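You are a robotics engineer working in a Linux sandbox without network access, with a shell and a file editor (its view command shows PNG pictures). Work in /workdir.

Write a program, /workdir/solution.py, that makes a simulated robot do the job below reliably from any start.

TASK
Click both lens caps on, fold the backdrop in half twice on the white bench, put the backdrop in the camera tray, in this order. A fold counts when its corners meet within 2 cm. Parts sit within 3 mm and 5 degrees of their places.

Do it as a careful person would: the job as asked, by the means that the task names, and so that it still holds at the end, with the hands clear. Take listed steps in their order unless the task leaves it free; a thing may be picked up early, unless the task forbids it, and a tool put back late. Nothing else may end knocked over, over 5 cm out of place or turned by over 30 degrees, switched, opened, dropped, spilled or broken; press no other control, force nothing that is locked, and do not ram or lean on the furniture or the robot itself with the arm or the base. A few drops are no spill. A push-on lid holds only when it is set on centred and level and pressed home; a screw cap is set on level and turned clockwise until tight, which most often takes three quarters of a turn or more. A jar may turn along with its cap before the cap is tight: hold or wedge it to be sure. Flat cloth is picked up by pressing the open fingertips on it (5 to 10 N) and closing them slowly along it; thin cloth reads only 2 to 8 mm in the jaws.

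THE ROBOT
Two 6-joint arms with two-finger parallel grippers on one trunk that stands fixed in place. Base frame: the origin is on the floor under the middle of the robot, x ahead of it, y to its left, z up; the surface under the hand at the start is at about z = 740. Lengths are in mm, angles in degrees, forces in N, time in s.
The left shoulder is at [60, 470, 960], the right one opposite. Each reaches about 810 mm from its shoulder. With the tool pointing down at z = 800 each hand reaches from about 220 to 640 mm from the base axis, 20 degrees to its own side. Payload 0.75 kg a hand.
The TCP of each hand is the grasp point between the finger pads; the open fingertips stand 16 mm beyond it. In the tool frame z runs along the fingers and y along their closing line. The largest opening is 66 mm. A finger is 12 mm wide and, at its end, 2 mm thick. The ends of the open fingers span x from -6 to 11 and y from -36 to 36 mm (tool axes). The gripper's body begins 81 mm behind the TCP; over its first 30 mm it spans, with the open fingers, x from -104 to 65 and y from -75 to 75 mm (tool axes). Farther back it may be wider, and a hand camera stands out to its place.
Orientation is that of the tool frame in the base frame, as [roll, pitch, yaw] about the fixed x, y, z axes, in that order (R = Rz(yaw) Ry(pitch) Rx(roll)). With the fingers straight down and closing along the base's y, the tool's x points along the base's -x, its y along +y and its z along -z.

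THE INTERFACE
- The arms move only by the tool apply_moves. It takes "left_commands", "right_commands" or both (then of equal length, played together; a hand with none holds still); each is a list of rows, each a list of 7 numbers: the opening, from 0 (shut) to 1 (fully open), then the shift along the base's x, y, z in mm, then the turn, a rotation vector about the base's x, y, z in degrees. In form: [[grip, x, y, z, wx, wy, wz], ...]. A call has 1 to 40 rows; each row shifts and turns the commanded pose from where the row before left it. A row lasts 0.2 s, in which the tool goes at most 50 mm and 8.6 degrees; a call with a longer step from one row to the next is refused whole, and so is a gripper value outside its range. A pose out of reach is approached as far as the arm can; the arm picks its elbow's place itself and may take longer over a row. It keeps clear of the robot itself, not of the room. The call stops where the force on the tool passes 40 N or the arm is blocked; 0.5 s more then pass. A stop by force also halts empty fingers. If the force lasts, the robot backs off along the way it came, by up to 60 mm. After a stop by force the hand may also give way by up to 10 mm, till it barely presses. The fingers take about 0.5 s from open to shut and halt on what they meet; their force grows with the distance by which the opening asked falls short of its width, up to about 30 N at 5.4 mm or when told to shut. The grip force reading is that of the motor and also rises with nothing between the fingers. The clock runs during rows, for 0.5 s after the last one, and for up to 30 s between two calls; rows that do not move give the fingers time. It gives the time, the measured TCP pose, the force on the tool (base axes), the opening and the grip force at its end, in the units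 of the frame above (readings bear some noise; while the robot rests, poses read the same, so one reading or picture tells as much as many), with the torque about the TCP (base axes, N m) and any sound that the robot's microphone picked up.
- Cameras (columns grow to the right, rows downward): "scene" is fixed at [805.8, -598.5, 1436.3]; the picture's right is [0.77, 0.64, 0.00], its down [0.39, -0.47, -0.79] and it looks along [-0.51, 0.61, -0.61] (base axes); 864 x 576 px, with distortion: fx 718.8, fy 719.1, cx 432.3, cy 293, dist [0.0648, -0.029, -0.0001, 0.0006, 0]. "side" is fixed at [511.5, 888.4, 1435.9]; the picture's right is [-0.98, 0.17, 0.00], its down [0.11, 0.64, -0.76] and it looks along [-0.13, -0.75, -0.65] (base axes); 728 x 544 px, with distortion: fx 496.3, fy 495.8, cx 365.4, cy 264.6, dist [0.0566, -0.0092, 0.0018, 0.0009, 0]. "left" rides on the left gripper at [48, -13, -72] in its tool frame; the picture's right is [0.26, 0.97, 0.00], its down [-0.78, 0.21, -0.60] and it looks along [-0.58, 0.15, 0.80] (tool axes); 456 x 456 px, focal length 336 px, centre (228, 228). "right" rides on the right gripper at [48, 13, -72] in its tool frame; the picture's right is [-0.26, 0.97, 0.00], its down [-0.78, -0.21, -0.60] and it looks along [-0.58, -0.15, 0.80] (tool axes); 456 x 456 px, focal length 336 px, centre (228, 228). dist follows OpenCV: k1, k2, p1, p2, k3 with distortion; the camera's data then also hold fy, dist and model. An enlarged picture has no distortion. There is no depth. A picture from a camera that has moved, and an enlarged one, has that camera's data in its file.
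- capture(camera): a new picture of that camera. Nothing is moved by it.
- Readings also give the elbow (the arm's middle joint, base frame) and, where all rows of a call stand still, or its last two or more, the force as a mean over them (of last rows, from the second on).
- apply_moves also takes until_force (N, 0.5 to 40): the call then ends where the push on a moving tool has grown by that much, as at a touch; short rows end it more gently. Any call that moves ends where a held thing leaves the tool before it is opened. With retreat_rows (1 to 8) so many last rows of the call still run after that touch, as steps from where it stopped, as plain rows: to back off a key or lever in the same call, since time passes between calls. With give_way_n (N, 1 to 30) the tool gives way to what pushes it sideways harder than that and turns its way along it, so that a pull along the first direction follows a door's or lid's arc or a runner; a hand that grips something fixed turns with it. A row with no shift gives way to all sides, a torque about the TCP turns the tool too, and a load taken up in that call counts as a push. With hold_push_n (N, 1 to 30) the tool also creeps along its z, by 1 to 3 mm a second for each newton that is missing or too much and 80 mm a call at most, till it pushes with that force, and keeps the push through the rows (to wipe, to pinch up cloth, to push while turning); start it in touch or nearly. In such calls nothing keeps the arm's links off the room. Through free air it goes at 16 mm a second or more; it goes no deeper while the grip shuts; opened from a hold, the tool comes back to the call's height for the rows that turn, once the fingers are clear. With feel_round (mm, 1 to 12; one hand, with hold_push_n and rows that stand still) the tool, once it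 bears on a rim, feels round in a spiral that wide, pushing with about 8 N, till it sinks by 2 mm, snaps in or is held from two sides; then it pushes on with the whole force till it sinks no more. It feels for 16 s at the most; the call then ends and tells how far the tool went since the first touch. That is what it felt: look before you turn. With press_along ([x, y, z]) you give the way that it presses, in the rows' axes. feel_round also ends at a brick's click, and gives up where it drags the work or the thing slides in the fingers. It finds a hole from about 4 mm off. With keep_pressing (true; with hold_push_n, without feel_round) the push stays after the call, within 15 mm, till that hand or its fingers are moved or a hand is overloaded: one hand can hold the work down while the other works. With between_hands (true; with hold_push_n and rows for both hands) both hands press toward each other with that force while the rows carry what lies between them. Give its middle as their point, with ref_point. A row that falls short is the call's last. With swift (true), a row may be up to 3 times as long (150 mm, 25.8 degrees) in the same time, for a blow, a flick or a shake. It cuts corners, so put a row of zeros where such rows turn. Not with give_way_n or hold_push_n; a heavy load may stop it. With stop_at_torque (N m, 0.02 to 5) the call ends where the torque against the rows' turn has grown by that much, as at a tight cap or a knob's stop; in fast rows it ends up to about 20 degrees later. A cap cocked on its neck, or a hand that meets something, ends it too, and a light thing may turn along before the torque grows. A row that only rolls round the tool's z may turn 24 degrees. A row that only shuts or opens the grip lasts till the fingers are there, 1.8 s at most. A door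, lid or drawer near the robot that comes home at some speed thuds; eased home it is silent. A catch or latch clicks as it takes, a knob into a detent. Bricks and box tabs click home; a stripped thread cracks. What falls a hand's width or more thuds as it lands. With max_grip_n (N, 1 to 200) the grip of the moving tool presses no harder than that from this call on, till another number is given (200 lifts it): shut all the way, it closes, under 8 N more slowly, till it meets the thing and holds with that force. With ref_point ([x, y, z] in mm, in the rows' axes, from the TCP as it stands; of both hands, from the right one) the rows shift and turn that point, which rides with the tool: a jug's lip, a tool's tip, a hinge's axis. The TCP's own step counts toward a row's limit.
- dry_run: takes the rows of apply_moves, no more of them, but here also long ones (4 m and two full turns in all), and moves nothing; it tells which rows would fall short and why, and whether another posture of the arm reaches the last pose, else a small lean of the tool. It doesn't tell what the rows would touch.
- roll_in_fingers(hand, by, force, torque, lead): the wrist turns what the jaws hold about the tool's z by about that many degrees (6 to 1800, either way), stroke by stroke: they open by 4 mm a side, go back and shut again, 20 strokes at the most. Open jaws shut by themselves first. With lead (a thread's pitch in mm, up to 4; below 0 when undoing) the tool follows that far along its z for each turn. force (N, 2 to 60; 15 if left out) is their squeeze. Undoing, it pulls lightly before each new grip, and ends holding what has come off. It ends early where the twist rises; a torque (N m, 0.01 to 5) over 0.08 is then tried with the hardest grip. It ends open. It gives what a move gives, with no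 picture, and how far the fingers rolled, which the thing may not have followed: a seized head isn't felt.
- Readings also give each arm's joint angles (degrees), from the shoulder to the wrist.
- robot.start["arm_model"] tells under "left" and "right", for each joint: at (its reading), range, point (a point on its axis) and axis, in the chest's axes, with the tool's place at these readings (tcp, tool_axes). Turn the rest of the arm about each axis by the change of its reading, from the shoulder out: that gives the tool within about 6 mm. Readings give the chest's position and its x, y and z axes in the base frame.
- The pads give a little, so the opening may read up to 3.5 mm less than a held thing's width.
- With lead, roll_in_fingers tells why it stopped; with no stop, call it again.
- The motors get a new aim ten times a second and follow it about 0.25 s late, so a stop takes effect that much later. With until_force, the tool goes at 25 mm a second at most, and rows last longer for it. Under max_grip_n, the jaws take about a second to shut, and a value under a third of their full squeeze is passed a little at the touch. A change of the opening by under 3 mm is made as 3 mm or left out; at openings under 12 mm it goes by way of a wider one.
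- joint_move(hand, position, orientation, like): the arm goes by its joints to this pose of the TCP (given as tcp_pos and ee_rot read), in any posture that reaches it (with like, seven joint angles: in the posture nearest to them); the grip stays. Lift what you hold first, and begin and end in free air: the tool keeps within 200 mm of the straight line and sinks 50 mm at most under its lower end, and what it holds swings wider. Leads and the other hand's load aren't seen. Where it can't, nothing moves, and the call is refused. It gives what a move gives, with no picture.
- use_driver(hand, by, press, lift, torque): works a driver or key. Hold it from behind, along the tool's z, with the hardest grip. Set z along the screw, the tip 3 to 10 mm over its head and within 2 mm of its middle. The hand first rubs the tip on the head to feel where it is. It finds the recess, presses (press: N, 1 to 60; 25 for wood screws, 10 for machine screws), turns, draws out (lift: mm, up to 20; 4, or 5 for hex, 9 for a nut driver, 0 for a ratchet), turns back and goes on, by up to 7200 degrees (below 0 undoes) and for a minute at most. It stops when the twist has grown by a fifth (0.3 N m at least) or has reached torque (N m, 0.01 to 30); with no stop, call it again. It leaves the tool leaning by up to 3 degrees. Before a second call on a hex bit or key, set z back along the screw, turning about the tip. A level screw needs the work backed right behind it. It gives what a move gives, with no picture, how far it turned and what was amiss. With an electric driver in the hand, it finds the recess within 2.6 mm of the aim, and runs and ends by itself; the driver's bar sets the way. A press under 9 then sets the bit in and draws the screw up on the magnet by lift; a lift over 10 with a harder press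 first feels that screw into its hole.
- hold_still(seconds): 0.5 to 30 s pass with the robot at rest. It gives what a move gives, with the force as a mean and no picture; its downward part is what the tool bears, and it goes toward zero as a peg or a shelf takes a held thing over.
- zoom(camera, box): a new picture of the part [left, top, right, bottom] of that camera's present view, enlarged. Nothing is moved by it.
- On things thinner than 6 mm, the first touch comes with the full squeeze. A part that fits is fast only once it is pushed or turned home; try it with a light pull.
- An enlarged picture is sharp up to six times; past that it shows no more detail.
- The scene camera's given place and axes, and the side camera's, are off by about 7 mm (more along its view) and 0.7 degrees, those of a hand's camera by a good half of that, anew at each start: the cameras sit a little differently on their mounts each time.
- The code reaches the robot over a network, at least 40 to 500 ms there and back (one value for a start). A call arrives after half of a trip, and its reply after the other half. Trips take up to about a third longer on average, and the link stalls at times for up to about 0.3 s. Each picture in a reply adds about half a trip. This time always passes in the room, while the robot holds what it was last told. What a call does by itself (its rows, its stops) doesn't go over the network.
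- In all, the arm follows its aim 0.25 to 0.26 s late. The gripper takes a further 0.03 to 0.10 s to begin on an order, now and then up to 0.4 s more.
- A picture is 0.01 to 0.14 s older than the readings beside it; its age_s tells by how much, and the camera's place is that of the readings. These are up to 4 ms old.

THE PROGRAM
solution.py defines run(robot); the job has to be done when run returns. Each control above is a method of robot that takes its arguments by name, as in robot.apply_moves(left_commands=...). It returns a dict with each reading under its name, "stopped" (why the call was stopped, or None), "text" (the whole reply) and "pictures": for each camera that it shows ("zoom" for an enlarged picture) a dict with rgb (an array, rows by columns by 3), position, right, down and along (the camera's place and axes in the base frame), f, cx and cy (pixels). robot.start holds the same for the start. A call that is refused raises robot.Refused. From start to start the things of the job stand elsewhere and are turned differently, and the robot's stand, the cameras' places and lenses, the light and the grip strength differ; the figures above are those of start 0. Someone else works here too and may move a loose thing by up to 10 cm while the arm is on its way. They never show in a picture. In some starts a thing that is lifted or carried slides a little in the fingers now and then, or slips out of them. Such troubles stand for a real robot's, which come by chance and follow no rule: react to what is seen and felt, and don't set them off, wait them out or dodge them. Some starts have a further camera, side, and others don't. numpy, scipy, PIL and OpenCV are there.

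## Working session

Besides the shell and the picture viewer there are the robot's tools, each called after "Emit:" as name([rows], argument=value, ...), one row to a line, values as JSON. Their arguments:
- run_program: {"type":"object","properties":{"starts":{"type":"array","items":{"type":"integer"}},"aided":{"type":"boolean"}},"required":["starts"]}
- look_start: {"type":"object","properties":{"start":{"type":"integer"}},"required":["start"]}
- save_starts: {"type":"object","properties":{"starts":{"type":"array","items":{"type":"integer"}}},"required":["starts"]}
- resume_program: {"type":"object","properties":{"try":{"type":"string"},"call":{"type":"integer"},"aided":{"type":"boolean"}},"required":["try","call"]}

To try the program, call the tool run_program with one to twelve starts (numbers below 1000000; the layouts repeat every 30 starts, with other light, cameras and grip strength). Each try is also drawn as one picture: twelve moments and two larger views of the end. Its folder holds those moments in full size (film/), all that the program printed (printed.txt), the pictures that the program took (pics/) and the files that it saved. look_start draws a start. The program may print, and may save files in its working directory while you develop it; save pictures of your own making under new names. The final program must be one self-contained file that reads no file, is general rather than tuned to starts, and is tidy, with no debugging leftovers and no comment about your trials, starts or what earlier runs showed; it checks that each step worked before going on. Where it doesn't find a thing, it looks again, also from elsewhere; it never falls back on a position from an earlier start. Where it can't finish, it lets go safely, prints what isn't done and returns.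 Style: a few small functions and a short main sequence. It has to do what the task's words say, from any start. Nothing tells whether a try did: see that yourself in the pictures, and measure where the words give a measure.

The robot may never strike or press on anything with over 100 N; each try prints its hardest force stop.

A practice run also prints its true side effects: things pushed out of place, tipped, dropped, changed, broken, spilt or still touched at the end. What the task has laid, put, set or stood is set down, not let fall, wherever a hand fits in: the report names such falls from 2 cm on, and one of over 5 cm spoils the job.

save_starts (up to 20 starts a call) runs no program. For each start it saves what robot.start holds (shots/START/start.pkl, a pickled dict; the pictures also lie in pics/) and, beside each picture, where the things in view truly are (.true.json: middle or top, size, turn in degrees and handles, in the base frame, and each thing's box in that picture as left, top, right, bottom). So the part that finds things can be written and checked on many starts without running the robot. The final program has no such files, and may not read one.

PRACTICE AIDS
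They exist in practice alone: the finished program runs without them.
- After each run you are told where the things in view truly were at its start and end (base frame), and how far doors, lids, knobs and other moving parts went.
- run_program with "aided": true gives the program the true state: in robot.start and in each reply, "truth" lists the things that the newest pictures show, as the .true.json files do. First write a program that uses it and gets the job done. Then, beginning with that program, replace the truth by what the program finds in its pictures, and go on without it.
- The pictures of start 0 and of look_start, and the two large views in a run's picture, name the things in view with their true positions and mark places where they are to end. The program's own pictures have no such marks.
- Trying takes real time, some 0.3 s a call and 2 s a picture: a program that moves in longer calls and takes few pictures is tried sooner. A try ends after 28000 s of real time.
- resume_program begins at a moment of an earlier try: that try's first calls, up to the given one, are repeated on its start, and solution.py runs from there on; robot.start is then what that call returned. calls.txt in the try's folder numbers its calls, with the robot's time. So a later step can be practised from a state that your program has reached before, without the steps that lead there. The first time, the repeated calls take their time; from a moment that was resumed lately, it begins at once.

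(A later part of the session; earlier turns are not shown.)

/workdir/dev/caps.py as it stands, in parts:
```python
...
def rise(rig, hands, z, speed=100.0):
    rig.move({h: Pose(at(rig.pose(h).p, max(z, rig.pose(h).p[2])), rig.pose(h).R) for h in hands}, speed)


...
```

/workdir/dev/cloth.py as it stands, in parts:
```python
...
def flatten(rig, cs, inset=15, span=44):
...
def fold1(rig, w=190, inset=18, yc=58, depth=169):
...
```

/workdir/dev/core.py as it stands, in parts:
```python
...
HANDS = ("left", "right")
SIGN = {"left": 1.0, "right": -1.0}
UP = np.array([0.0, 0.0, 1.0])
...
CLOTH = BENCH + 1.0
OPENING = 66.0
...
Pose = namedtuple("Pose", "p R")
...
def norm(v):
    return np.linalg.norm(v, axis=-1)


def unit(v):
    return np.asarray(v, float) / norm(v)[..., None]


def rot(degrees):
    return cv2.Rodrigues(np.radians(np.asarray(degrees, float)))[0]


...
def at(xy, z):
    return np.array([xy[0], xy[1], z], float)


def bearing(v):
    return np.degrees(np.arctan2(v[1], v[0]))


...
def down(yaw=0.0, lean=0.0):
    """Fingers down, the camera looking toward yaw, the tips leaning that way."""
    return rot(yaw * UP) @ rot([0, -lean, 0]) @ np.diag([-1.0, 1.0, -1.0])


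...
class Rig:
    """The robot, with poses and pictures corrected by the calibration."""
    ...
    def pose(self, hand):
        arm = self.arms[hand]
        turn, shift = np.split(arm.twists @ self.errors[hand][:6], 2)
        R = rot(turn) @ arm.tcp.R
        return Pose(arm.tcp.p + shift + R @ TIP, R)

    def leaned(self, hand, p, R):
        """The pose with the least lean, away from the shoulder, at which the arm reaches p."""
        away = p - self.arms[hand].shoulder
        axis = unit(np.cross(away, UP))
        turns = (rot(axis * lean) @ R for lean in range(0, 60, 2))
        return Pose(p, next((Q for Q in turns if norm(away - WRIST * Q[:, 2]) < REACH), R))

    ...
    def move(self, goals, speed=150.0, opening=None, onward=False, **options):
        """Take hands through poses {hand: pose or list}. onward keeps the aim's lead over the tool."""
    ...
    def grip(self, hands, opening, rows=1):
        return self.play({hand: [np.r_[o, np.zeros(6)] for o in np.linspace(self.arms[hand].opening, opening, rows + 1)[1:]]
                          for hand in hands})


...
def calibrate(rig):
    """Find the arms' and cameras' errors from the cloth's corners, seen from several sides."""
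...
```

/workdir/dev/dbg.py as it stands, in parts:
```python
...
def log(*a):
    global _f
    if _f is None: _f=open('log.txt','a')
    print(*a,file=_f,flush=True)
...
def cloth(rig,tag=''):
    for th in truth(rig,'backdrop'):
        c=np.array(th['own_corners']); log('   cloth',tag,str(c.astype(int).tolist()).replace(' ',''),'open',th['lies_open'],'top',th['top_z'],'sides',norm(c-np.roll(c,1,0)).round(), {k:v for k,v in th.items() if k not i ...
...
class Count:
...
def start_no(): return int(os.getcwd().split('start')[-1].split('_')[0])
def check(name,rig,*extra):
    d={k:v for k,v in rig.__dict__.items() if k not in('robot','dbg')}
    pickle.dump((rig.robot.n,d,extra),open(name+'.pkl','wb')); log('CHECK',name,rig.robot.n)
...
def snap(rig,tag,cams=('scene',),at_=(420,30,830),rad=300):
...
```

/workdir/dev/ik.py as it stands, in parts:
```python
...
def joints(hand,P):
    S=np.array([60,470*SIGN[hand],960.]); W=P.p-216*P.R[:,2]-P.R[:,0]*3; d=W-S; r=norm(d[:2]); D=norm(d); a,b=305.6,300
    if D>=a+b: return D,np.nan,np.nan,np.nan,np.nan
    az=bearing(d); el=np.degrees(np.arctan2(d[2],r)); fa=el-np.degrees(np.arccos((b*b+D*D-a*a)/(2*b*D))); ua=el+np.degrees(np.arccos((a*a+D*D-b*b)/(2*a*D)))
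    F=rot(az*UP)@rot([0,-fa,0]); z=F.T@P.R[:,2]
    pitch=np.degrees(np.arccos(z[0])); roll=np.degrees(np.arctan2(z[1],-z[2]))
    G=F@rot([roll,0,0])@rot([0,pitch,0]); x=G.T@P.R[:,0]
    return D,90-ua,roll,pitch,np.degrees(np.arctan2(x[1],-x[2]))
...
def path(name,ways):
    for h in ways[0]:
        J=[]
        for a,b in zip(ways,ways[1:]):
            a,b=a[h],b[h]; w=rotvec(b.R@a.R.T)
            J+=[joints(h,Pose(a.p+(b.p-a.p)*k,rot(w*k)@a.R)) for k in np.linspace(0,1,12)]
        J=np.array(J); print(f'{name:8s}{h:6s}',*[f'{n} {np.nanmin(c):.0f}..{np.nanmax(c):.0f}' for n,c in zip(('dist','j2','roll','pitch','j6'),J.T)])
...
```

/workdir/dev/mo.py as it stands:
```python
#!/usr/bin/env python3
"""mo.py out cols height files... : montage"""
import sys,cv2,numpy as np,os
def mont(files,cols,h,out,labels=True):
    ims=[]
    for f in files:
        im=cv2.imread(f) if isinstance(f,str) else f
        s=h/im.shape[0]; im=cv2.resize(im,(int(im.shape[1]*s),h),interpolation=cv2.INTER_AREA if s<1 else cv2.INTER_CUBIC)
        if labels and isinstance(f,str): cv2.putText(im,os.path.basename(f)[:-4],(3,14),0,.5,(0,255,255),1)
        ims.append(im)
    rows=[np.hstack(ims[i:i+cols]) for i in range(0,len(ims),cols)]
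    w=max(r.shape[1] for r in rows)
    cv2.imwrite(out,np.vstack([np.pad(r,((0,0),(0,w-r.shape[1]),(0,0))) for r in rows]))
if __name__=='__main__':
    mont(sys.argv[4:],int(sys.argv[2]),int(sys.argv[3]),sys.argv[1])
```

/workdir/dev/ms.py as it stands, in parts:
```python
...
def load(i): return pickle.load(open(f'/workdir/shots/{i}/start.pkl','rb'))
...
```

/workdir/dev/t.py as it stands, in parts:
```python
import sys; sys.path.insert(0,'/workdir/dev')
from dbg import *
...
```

```bash
cd /workdir
cat > solution.py <<'E'
import sys; sys.path.insert(0,'/workdir/dev')
from dbg import *
from cloth import *
VAR={2:('C',62,-6,22),4:('C',66,-3,30),7:('C',66,6,20),10:('A',62,-6,22),13:('A',66,6,20),17:('D',66,2,0),18:('C',50,-3,22),20:('D',66,14,0)}
def test(rig,h,kind,op,inside,inset):
    T=cloth(rig); lo,up,olo,oup=(T[0],T[3],T[1],T[2]) if h=='left' else (T[1],T[2],T[0],T[3])
    u=unit(at(olo+oup-lo-up,0)); v=np.cross(UP,u)*-SIGN[h]; F=np.array([u,v,UP])
    a=np.array([lo,up])@F.T; outer,inner=a.min(0),a.max(0); e=outer if inside<0 else inner
    if kind=='C': p=(e[0]+inside+op/2)*u+(inner[1]+inset)*v; way=u
    elif kind=='A': p=(e[1]+inside+op/2)*v+(inner[0]+inset)*u; way=v
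    else: way=unit(u+v); p=inner[0]*u+inner[1]*v+(inside+op/2)*way
    yaw=(bearing(way)+90+90+SIGN[h]*30)%180-90-SIGN[h]*30
    g=rig.leaned(h,at(p,CLOTH),down(yaw))
    def rep(tag):
        T=cloth(rig); lo,up,olo,oup=(T[0],T[3],T[1],T[2]) if h=='left' else (T[1],T[2],T[0],T[3]); tip=rig.pose(h).p
        log('T',h[0],tag,'w',rig.arms[h].width,'lo',(F@(lo-tip)).round(),'up',(F@(up-tip)).round(),'lo-up',(F@(lo-up)).round(),'len',norm(lo-olo).round(),norm(up-oup).round())
    rig.move({h:Pose(g.p+70*UP,g.R)},opening=OPENING)
    rig.move({h: Pose(g.p + 25 * UP, g.R)}, speed=80, opening=op)
    for height, speed in ((18, 30), (9, 30), (-7, 18)): rig.move({h: Pose(g.p + height * UP, g.R)}, speed, onward=True)
    rep('down')
    if not rig.grip([h], 0, 6): rig.grip([h], 0)
    rep('shut'); snap(rig,'shut'+h[0],(h,))
    rig.move({h:Pose(g.p+110*UP+20*u,g.R)},speed=80); rep('lift'); snap(rig,'lift'+h[0],('scene',),rig.pose(h).p-30*UP,110)
    rig.move({h:Pose(g.p+40*UP,g.R)},speed=60); rig.grip([h],50,2); rise(rig,[h],900); rep('free'); snap(rig,'free'+h[0],('scene',),g.p,110)
def run(robot):
    var=VAR[start_no()]; log(var)
    rig=Rig(Count(robot)); cs=calibrate(rig)
    flatten(rig,cs,9); check('flat',rig)
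    fold1(rig,194,14); check('fold1',rig)
    for h in HANDS: test(rig,h,*var)
E
```

```text
(no output)
```

Emit:
run_program(starts=[2,4,7,10,13,17,18,20], aided=true)

```text
start 2: the program ran to its end; ended at 138 s after 94 calls; force stops 0; side effects: none; picture: runs/021_start2/film.png
truly, at the start (base frame, mm): lens cap middle [368.0, -241.0, 747.0], turned -97.0 degrees; lens cap middle [296.0, -319.0, 747.0], turned -55.0 degrees; backdrop middle [495.0, 29.0, 751.0], its own corners [[350.0, 154.0, 741.0], [403.0, -125.0, 741.0], [639.0, -96.0, 741.0], [592.0, 188.0, 741.0]], 53% lying open; white bench top [595.0, 470.0, 740.0], turned -90.0 degrees; backdrop tray top [465.0, 405.0, 744.0], turned -90.0 degrees; camera tray middle [465.0, 405.0, 757.0], turned -90.0 degrees
truly, at the end (base frame, mm): lens cap middle [368.0, -241.0, 747.0], turned -97.0 degrees; lens cap middle [296.0, -319.0, 747.0], turned -55.0 degrees; backdrop middle [437.0, 25.0, 743.0], its own corners [[574.0, 197.0, 751.0], [439.0, -167.0, 741.0], [440.0, -184.0, 743.0], [571.0, 182.0, 752.0]], 52% lying open; white bench top [595.0, 470.0, 740.0], turned -90.0 degrees; backdrop tray top [465.0, 405.0, 744.0], turned -90.0 degrees; camera tray middle [465.0, 405.0, 757.0], turned -90.0 degrees; stack tube middle [525.0, 610.0, 790.0], turned -90.0 degrees

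start 4: the program ran to its end; ended at 149 s after 94 calls; force stops 0; side effects: none; picture: runs/021_start4/film.png
truly, at the start (base frame, mm): lens cap middle [350.0, -252.0, 747.0], turned -69.0 degrees; lens cap middle [290.0, -349.0, 747.0], turned -94.0 degrees; backdrop middle [495.0, 29.0, 751.0], its own corners [[350.0, 154.0, 741.0], [403.0, -125.0, 741.0], [639.0, -96.0, 741.0], [592.0, 188.0, 741.0]], 53% lying open; white bench top [595.0, 470.0, 740.0], turned -90.0 degrees; backdrop tray top [465.0, 405.0, 744.0], turned -90.0 degrees; camera tray middle [465.0, 405.0, 757.0], turned -90.0 degrees
truly, at the end (base frame, mm): lens cap middle [350.0, -252.0, 747.0], turned -69.0 degrees; lens cap middle [290.0, -349.0, 747.0], turned -94.0 degrees; backdrop middle [445.0, 38.0, 744.0], its own corners [[572.0, 184.0, 741.0], [453.0, -161.0, 749.0], [451.0, -173.0, 745.0], [578.0, 203.0, 742.0]], 50% lying open; white bench top [595.0, 470.0, 740.0], turned -90.0 degrees; backdrop tray top [465.0, 405.0, 744.0], turned -90.0 degrees; camera tray middle [465.0, 405.0, 757.0], turned -90.0 degrees; stack tube middle [525.0, 610.0, 790.0], turned -90.0 degrees

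start 7: the program ran to its end; ended at 160 s after 94 calls; force stops 0; side effects: none; picture: runs/021_start7/film.png
truly, at the start (base frame, mm): lens cap middle [380.0, -228.0, 747.0], turned -55.0 degrees; lens cap middle [288.0, -302.0, 747.0], turned -90.0 degrees; backdrop middle [495.0, 29.0, 751.0], its own corners [[350.0, 154.0, 741.0], [403.0, -125.0, 741.0], [639.0, -96.0, 741.0], [592.0, 188.0, 741.0]], 53% lying open; white bench top [595.0, 470.0, 740.0], turned -90.0 degrees; backdrop tray top [465.0, 405.0, 744.0], turned -90.0 degrees; camera tray middle [465.0, 405.0, 757.0], turned -90.0 degrees
truly, at the end (base frame, mm): lens cap middle [380.0, -228.0, 747.0], turned -55.0 degrees; lens cap middle [288.0, -302.0, 747.0], turned -90.0 degrees; backdrop middle [443.0, 27.0, 745.0], its own corners [[579.0, 197.0, 741.0], [461.0, -161.0, 748.0], [471.0, -111.0, 743.0], [587.0, 170.0, 742.0]], 50% lying open; white bench top [595.0, 470.0, 740.0], turned -90.0 degrees; backdrop tray top [465.0, 405.0, 744.0], turned -90.0 degrees; camera tray middle [465.0, 405.0, 757.0], turned -90.0 degrees

start 10: the program ran to its end; ended at 169 s after 94 calls; force stops 0; side effects: none; picture: runs/021_start10/film.png
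truly, at the start (base frame, mm): lens cap middle [332.0, -256.0, 747.0], turned -95.0 degrees; lens cap middle [372.0, -370.0, 747.0], turned -89.0 degrees; backdrop middle [495.0, 29.0, 751.0], its own corners [[350.0, 154.0, 741.0], [403.0, -125.0, 741.0], [639.0, -96.0, 741.0], [592.0, 188.0, 741.0]], 53% lying open; white bench top [595.0, 470.0, 740.0], turned -90.0 degrees; backdrop tray top [465.0, 405.0, 744.0], turned -90.0 degrees
truly, at the end (base frame, mm): lens cap middle [332.0, -256.0, 747.0], turned -95.0 degrees; lens cap middle [372.0, -370.0, 747.0], turned -89.0 degrees; backdrop middle [446.0, 27.0, 743.0], its own corners [[568.0, 205.0, 741.0], [469.0, -165.0, 746.0], [474.0, -176.0, 751.0], [585.0, 174.0, 741.0]], 52% lying open; white bench top [595.0, 470.0, 740.0], turned -90.0 degrees; backdrop tray top [465.0, 405.0, 744.0], turned -90.0 degrees; camera tray middle [465.0, 405.0, 757.0], turned -90.0 degrees; stack tube middle [525.0, 610.0, 790.0], turned -90.0 degrees

start 13: the program ran to its end; ended at 131 s after 94 calls; force stops 0; side effects: none; picture: runs/021_start13/film.png
truly, at the start (base frame, mm): lens cap middle [357.0, -236.0, 747.0], turned -69.0 degrees; lens cap middle [336.0, -313.0, 747.0], turned -108.0 degrees; backdrop middle [495.0, 29.0, 751.0], its own corners [[350.0, 154.0, 741.0], [403.0, -125.0, 741.0], [639.0, -96.0, 741.0], [592.0, 188.0, 741.0]], 53% lying open; white bench top [595.0, 470.0, 740.0], turned -90.0 degrees; backdrop tray top [465.0, 405.0, 744.0], turned -90.0 degrees; camera tray middle [465.0, 405.0, 757.0], turned -90.0 degrees
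truly, at the end (base frame, mm): lens cap middle [357.0, -236.0, 747.0], turned -69.0 degrees; lens cap middle [336.0, -313.0, 747.0], turned -108.0 degrees; backdrop middle [437.0, 29.0, 749.0], its own corners [[555.0, 209.0, 741.0], [415.0, -145.0, 743.0], [417.0, -162.0, 741.0], [561.0, 184.0, 743.0]], 43% lying open; white bench top [595.0, 470.0, 740.0], turned -90.0 degrees; backdrop tray top [465.0, 405.0, 744.0], turned -90.0 degrees; camera tray middle [465.0, 405.0, 757.0], turned -90.0 degrees; stack tube middle [525.0, 610.0, 790.0], turned -90.0 degrees

start 17: the program ran to its end; ended at 161 s after 94 calls; force stops 0; side effects: none; picture: runs/021_start17/film.png
truly, at the start (base frame, mm): lens cap middle [319.0, -245.0, 747.0], turned -89.0 degrees; lens cap middle [333.0, -362.0, 747.0], turned -90.0 degrees; backdrop middle [495.0, 29.0, 751.0], its own corners [[350.0, 154.0, 741.0], [403.0, -125.0, 741.0], [639.0, -96.0, 741.0], [592.0, 188.0, 741.0]], 53% lying open; white bench top [595.0, 470.0, 740.0], turned -90.0 degrees; backdrop tray top [465.0, 405.0, 744.0], turned -90.0 degrees; camera tray middle [465.0, 405.0, 757.0], turned -90.0 degrees
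truly, at the end (base frame, mm): lens cap middle [319.0, -245.0, 747.0], turned -89.0 degrees; lens cap middle [333.0, -362.0, 747.0], turned -90.0 degrees; backdrop middle [460.0, 32.0, 745.0], its own corners [[592.0, 198.0, 741.0], [447.0, -122.0, 745.0], [462.0, -157.0, 741.0], [592.0, 183.0, 742.0]], 48% lying open; white bench top [595.0, 470.0, 740.0], turned -90.0 degrees; backdrop tray top [465.0, 405.0, 744.0], turned -90.0 degrees; camera tray middle [465.0, 405.0, 757.0], turned -90.0 degrees; stack tube middle [525.0, 610.0, 790.0], turned -90.0 degrees

start 18: the program ran to its end; ended at 144 s after 94 calls; force stops 0; side effects: none; picture: runs/021_start18/film.png
truly, at the start (base frame, mm): lens cap middle [309.0, -250.0, 747.0], turned -61.0 degrees; lens cap middle [469.0, -375.0, 747.0], turned -87.0 degrees; backdrop middle [495.0, 29.0, 751.0], its own corners [[350.0, 154.0, 741.0], [403.0, -125.0, 741.0], [639.0, -96.0, 741.0], [592.0, 188.0, 741.0]], 53% lying open; white bench top [595.0, 470.0, 740.0], turned -90.0 degrees; backdrop tray top [465.0, 405.0, 744.0], turned -90.0 degrees; camera tray middle [465.0, 405.0, 757.0], turned -90.0 degrees
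truly, at the end (base frame, mm): lens cap middle [309.0, -250.0, 747.0], turned -61.0 degrees; lens cap middle [469.0, -375.0, 747.0], turned -87.0 degrees; backdrop middle [438.0, 20.0, 744.0], its own corners [[577.0, 191.0, 741.0], [437.0, -175.0, 751.0], [445.0, -172.0, 746.0], [578.0, 176.0, 744.0]], 50% lying open; white bench top [595.0, 470.0, 740.0], turned -90.0 degrees; camera tray middle [465.0, 405.0, 757.0], turned -90.0 degrees; stack tube middle [525.0, 610.0, 790.0], turned -90.0 degrees

start 20: the program ran to its end; ended at 153 s after 94 calls; force stops 0; side effects: none; picture: runs/021_start20/film.png
truly, at the start (base frame, mm): lens cap middle [294.0, -271.0, 747.0], turned -56.0 degrees; lens cap middle [353.0, -358.0, 747.0], turned -69.0 degrees; backdrop middle [495.0, 29.0, 751.0], its own corners [[350.0, 154.0, 741.0], [403.0, -125.0, 741.0], [639.0, -96.0, 741.0], [592.0, 188.0, 741.0]], 53% lying open; white bench top [595.0, 470.0, 740.0], turned -90.0 degrees; backdrop tray top [465.0, 405.0, 744.0], turned -90.0 degrees
truly, at the end (base frame, mm): lens cap middle [294.0, -271.0, 747.0], turned -56.0 degrees; lens cap middle [353.0, -358.0, 747.0], turned -69.0 degrees; backdrop middle [446.0, 27.0, 747.0], its own corners [[529.0, 154.0, 741.0], [412.0, -116.0, 741.0], [400.0, -151.0, 741.0], [578.0, 179.0, 742.0]], 46% lying open; white bench top [595.0, 470.0, 740.0], turned -90.0 degrees; backdrop tray top [465.0, 405.0, 744.0], turned -90.0 degrees; camera tray middle [465.0, 405.0, 757.0], turned -90.0 degrees; stack tube middle [525.0, 610.0, 790.0], turned -90.0 degrees
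```

```bash
cd /workdir; for s in 2 4 7 10 13 17 18 20; do head -1 runs/021_start$s/log.txt; grep '^RES1\|^T ' runs/021_start$s/log.txt | grep -v shut | tr -s ' ' | sed 's/\. /,/g; s/\.\]/]/g; s/\[ /[/g; s/\.0//g'; done; python3 dev/mo.py m.png 8 200 runs/021_start{2,4,7,10,13,17,18,20}/s*liftl*.png runs/021_start{2,4,7,10,13,17,18,20}/s*freel*.png runs/021_start{2,4,7,10,13,17,18,20}/s*liftr*.png runs/021_start{2,4,7,10,13,17,18,20}/s*freer*.png
```

```text
('C', 62, -6, 22)
RES1 [0.6 9.8 -3,] [-12.2 24.3 -1,]
T l down w 61.3 lo [-25,-20,-2] up [-14,-20,1] lo-up [-11,-0,-3] len 383 397
T l lift w 3.8 lo [-59,-31,-76] up [4,-11,16] lo-up [-62,-20,-92] len 381 356
T l free w 49.7 lo [-44,-33,-126] up [-28,-34,-125] lo-up [-17,1,-1] len 381 383
T r down w 61.3 lo [-4,-23,-4] up [-22,-41,-4] lo-up [18,18,0] len 373 375
T r lift w 4.6 lo [-7,-14,-5] up [-14,-38,10] lo-up [7,23,-15] len 348 342
T r free w 50.5 lo [-38,-34,-139] up [-54,-41,-137] lo-up [16,7,-2] len 388 389
('C', 66, -3, 30)
RES1 [-0.3 9.5 -3,] [-11.5 22.4 -4,]
T l down w 65.8 lo [-30,-30,-2] up [-20,-30,1] lo-up [-9,0,-3] len 384 397
T l lift w 4.5 lo [-14,-22,-16] up [-11,-27,10] lo-up [-3,5,-26] len 321 343
T l free w 50.5 lo [-39,-44,-138] up [-56,-33,-138] lo-up [17,-11,0] len 354 391
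T r down w 65.5 lo [-11,-30,3] up [-30,-42,8] lo-up [18,12,-5] len 350 386
T r lift w 3.5 lo [-3,-25,13] up [-11,-41,5] lo-up [8,16,8] len 325 348
T r free w 50.5 lo [-39,-42,-129] up [-51,-44,-133] lo-up [12,2,4] len 365 397
('C', 66, 6, 20)
RES1 [-2.3 11.9 -2,] [-4.6 15.3 -2,]
T l down w 66 lo [-53,-17,-3] up [-40,-20,-1] lo-up [-13,2,-2] len 393 396
T l lift w 10.1 lo [-49,-39,-86] up [-8,-15,-19] lo-up [-40,-24,-67] len 351 331
T l free w 50.1 lo [-56,-35,-136] up [-40,-32,-134] lo-up [-16,-3,-2] len 374 373
T r down w 66 lo [-46,-23,-3] up [-56,-22,-1] lo-up [10,-1,-2] len 377 371
T r lift w 10.3 lo [-39,-29,-81] up [4,-29,-36] lo-up [-43,0,-45] len 355 294
T r free w 50.3 lo [-38,-34,-128] up [13,-28,-133] lo-up [-51,-5,5] len 377 304
('A', 62, -6, 22)
RES1 [-1.6 1.5 -2,] [-1.3 9.1 -2,]
T l down w 62.5 lo [-22,-26,-0] up [-20,-27,3] lo-up [-2,2,-3] len 391 397
T l lift w 11.1 lo [-39,-35,-87] up [-18,-7,-2] lo-up [-22,-28,-85] len 389 376
T l free w 50.1 lo [-20,-39,-136] up [13,-59,-136] lo-up [-33,19,0] len 387 355
T r down w 62.1 lo [-21,-17,6] up [-22,-24,11] lo-up [1,7,-5] len 384 352
T r lift w 2.9 lo [-2,-2,14] up [-11,-5,44] lo-up [10,3,-30] len 371 370
T r free w 49.9 lo [-5,-61,-136] up [-13,-70,-131] lo-up [8,9,-5] len 383 367
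('A', 66, 6, 20)
RES1 [-0.9 8.2 -3,] [-3.3 14.8 1,]
T l down w 65.9 lo [-29,-39,-2] up [-21,-40,0] lo-up [-8,2,-2] len 390 397
T l lift w 3.6 lo [-28,-5,-16] up [-18,-9,-12] lo-up [-10,4,-4] len 362 357
T l free w 49.6 lo [-43,-20,-138] up [-17,-37,-138] lo-up [-26,17,0] len 382 361
T r down w 65.9 lo [-23,-42,-0] up [-25,-46,3] lo-up [2,4,-3] len 384 359
T r lift w 9.5 lo [-27,-6,-31] up [-38,-6,-14] lo-up [11,1,-17] len 377 370
T r free w 49.6 lo [-19,-14,-138] up [-36,-20,-140] lo-up [16,6,2] len 381 375
('D', 66, 2, 0)
RES1 [-2.8 7.5 -2,] [-17.2 23.5 2,]
T l down w 66.1 lo [-30,-27,-1] up [-22,-30,-1] lo-up [-8,3,0] len 379 395
T l lift w 3.4 lo [-6,-1,-3] up [-0,-8,-3] lo-up [-6,7,0] len 332 351
T l free w 50.5 lo [-45,-59,-136] up [-36,-52,-134] lo-up [-9,-7,-2] len 376 391
T r down w 66.1 lo [-23,-25,-4] up [-47,-41,-4] lo-up [24,16,0] len 370 385
T r lift w 3 lo [-3,-17,-17] up [-0,-26,-34] lo-up [-3,10,17] len 341 321
T r free w 50.2 lo [-3,-24,-135] up [-30,-51,-139] lo-up [27,27,4] len 351 364
('C', 50, -3, 22)
RES1 [-1,11.4 -3,] [-12.1 21.1 -3,]
T l down w 49.9 lo [-23,-17,-2] up [-11,-18,-0] lo-up [-12,1,-2] len 386 395
T l lift w 2.9 lo [-2,-17,-4] up [2,-17,30] lo-up [-4,0,-34] len 332 356
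T l free w 49.9 lo [-47,-29,-136] up [-42,-29,-133] lo-up [-5,-0,-3] len 385 400
T r down w 49.9 lo [-5,-20,6] up [-22,-32,5] lo-up [17,12,1] len 384 396
T r lift w 3.9 lo [-1,-14,17] up [-6,-28,14] lo-up [5,14,3] len 352 341
T r free w 49.9 lo [-40,-24,-129] up [-34,-31,-134] lo-up [-5,7,5] len 392 373
('D', 66, 14, 0)
RES1 [-0.7 10.4 -3,] [-0.7 10.4 -1,]
T l down w 65.9 lo [-44,-34,-2] up [-33,-34,-0] lo-up [-10,0,-2] len 397 397
T l lift w 2.7 lo [6,-19,-38] up [-7,-13,-17] lo-up [13,-6,-21] len 316 342
T l free w 49.7 lo [6,-22,-137] up [-41,-30,-137] lo-up [47,8,0] len 328 385
T r down w 65.9 lo [-37,-33,-3] up [-45,-32,-1] lo-up [9,-1,-2] len 327 382
T r lift w 3.5 lo [-12,5,-32] up [-19,-7,-17] lo-up [7,11,-15] len 287 339
T r free w 50.5 lo [-6,-4,-138] up [-43,-2,-138] lo-up [37,-2,0] len 294 375
```

View /workdir/m.png

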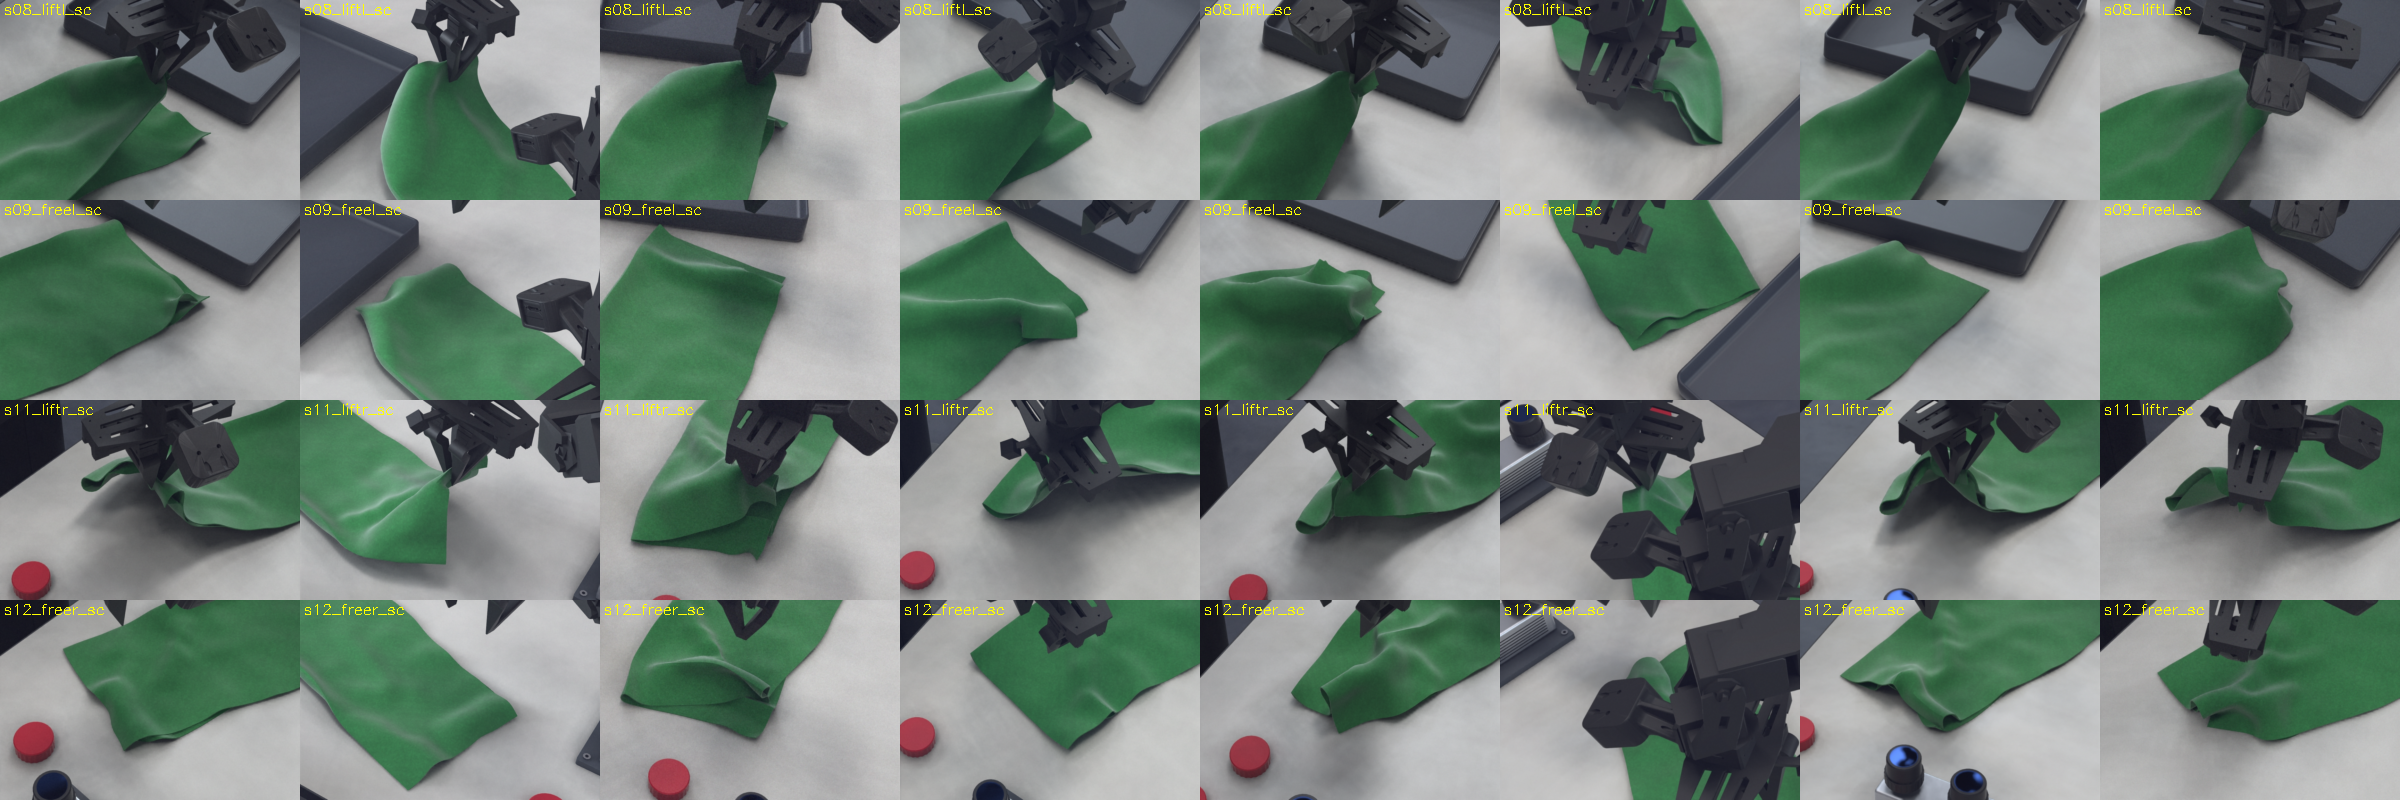

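```bash
cd /workdir
for s in 2 4 7 10 13 17 18 20; do grep 'cloth flat\|^HANG\|^LAY (620\|^LAY (570\|^LAY (470' runs/021_start$s/log.txt | uniq | tr -s ' ' | sed 's/\. /,/g; s/\.\]/]/g; s/\[ /[/g; s/\.0//g; s/(.*)//' | tr '\n' ' '| cut -c 12-; echo; done; python3 dev/mo.py m.png 4 330 runs/021_start{2,4,17,20}/s*flat*.png runs/021_start{2,4,17,20}/s*hang1*.png runs/021_start{2,4,17,20}/s*fold1*.png
python3 - <<'E'
import pickle
d=pickle.load(open('/workdir/shots/0/start.pkl','rb')); m=d['arm_model']['left']
for k in m: print(k,m[k])
E
```

```text
 [[239,216,710],[237,-170,695],[525,-203,741],[542,198,741]] open 0.94 top 745 sides [305,386,294,401]  HANG [-12,12,-2] [-21,19,-8] LAY  [-2,10,-1] [-11,23,0] LAY  [0,11,-3] [-14,23,0] LAY  [1,10,-3] [-12,23,-1] 

 [[237,219,718],[238,-168,719],[548,-186,741],[551,213,741]] open 0.99 top 745 sides [315,387,311,399]  HANG [-12,11,-1] [-14,19,-6] LAY  [-1,11,-2] [-16,19,9] LAY  [-1,10,-2] [-22,15,-5] LAY  [0,10,-3] [-14,19,-6] 

 [[235,222,722],[229,-168,725],[548,-190,741],[554,211,741]] open 1 top 744 sides [320,390,320,401]  HANG [-6,12,-1] [-18,18,-2] LAY  [-5,12,0] [-17,15,7] LAY  [-3,12,-2] [-19,15,2] LAY  [-2,12,-2] [-6,15,-4] 

 [[241,200,712],[243,-167,725],[547,-186,741],[546,215,741]] open 0.98 top 745 sides [307,367,305,401]  HANG [-12,4,-1] [2,21,-5] LAY  [-4,3,0] [3,18,-4] LAY  [-2,2,-2] [-20,7,1] LAY  [-1,1,-2] [-3,8,-2] 

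 [[237,211,710],[237,-171,717],[545,-185,741],[542,216,741]] open 0.96 top 745 sides [307,382,309,401]  HANG [-12,10,-2] [-8,20,-7] LAY  [-4,8,-1] [-6,21,5] LAY  [-2,8,-3] [-12,15,2] LAY  [0,8,-3] [-5,15,-1] 

 [[238,211,723],[240,-166,725],[538,-200,741],[556,201,741]] open 0.98 top 745 sides [319,377,300,401]  HANG [-13,8,-1] [-7,23,0] LAY  [-7,8,0] [-22,18,11] LAY  [-6,7,-1] [-25,17,5] LAY  [-3,7,-2] [-18,22,1] 

 [[238,220,718],[239,-165,723],[549,-187,741],[551,213,741]] open 0.99 top 745 sides [314,385,311,400]  HANG [-17,14,-2] [-4,24,-4] LAY  [-6,13,0] [-6,19,6] LAY  [-2,12,-2] [-21,16,-2] LAY  [-1,12,-3] [-15,18,-4] 

 [[244,228,712],[239,-158,695],[527,-192,741],[545,208,741]] open 0.95 top 745 sides [303,386,294,400]  HANG [-10,13,-1] [-15,18,-10] LAY  [-3,11,-2] [-6,17,5] LAY  [-1,11,-2] [-10,12,-1] LAY  [0,10,-4] [-3,11,-2] 

at [51.35, 14.3, 0.0, 80.53, -0.02, 86.03, 51.24]
range [[-175.0, 175.0], [-104.0, 70.0], [0.0, 0.0], [2.0, 178.0], [-175.0, 175.0], [-105.0, 126.0], [-175.0, 175.0]]
point [[60.0, 470.0, -48.0], [60.0, 470.0, 0.0], [60.0, 470.0, 0.0], [142.3, 367.1, 276.0], [266.8, 211.4, 259.1], [329.1, 133.6, 250.7], [328.1, 134.9, 146.0]]
axis [[0.0, 0.0, -1.0], [0.7809, 0.6246, 0.0], [0.0, 0.0, 0.0], [0.7809, 0.6246, 0.0], [-0.6224, 0.7781, 0.0843], [0.7809, 0.6246, 0.0004], [0.0091, -0.012, 0.9999]]
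slides [False, False, False, False, False, False, False]
tcp [327.3, 136.0, 51.0]
tool_axes [[-1.0, 0.001, 0.0083], [0.0011, 0.9999, 0.012], [-0.0083, 0.012, -0.9999]]
```

View /workdir/m.png

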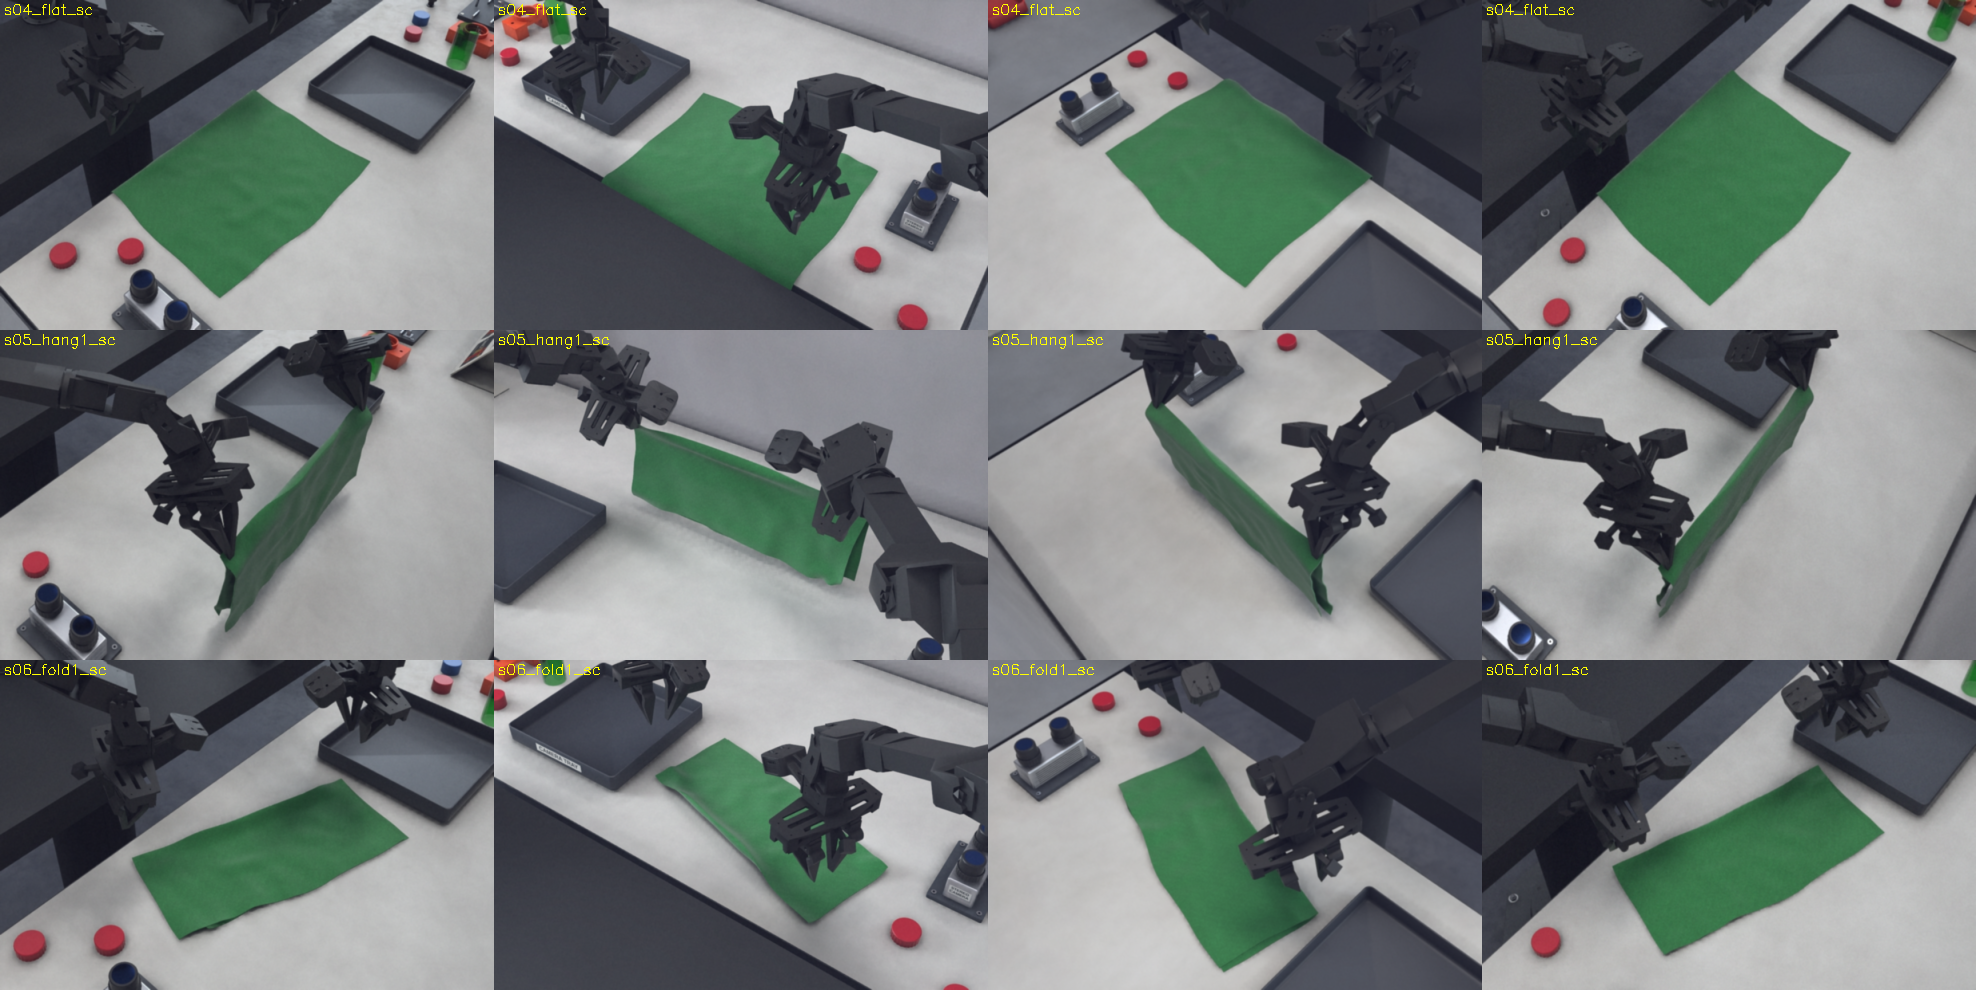

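```bash
cd /workdir; cat > dev/t.py <<'E'
from ik import *
def page(x,yf,r,h,phi,roll,tilt,az):
    R=rot(az*UP)@rot([0,-tilt,0])@down(-90); R=rot(roll*R[:,2])@R
    return {'left':Pose(np.array([x,yf+r*np.cos(np.radians(phi)),755+h*np.sin(np.radians(phi))]),R)}
for top in (55,75,90):
  W=[page(445,58,190,150,p,p,55+(top-55)*np.sin(np.radians(p)),-30*p/180) for p in range(0,181,20)]
  print(top); 
  for w in W: print(np.round(joints('left',w['left'])))
E
cd dev; python3 t.py
```

```text
55
[317.  47. 122.  45. -74.]
[308.  37. 118.  40. -44.]
[324.  31. 107.  36.  -9.]
[358.  30.  94.  35.  26.]
[404.  33.  83.  35.  59.]
[452.  41.  75.  37.  88.]
[497.  50.  70.  37. 115.]
[534.  61.  67.  37. 141.]
[558.  70.  66.  35. 164.]
[ 567.   78.   69.   31. -178.]
75
[317.  47. 122.  45. -74.]
[302.  41. 124.  50. -52.]
[309.  37. 123.  53. -28.]
[336.  37. 120.  54.  -2.]
[378.  40. 116.  53.  24.]
[427.  46. 112.  50.  52.]
[475.  54. 106.  46.  81.]
[518.  62.  96.  40. 112.]
[549.  71.  84.  35. 146.]
[ 567.   78.   69.   31. -178.]
90
[317.  47. 122.  45. -74.]
[300.  44. 127.  57. -57.]
[307.  43. 128.  66. -36.]
[335.  45. 128.  71. -12.]
[378.  48. 127.  71.  13.]
[426.  53. 125.  66.  39.]
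[473.  59. 121.  58.  66.]
[513.  65. 112.  48.  97.]
[545.  72.  96.  37. 134.]
[ 567.   78.   69.   31. -178.]
```

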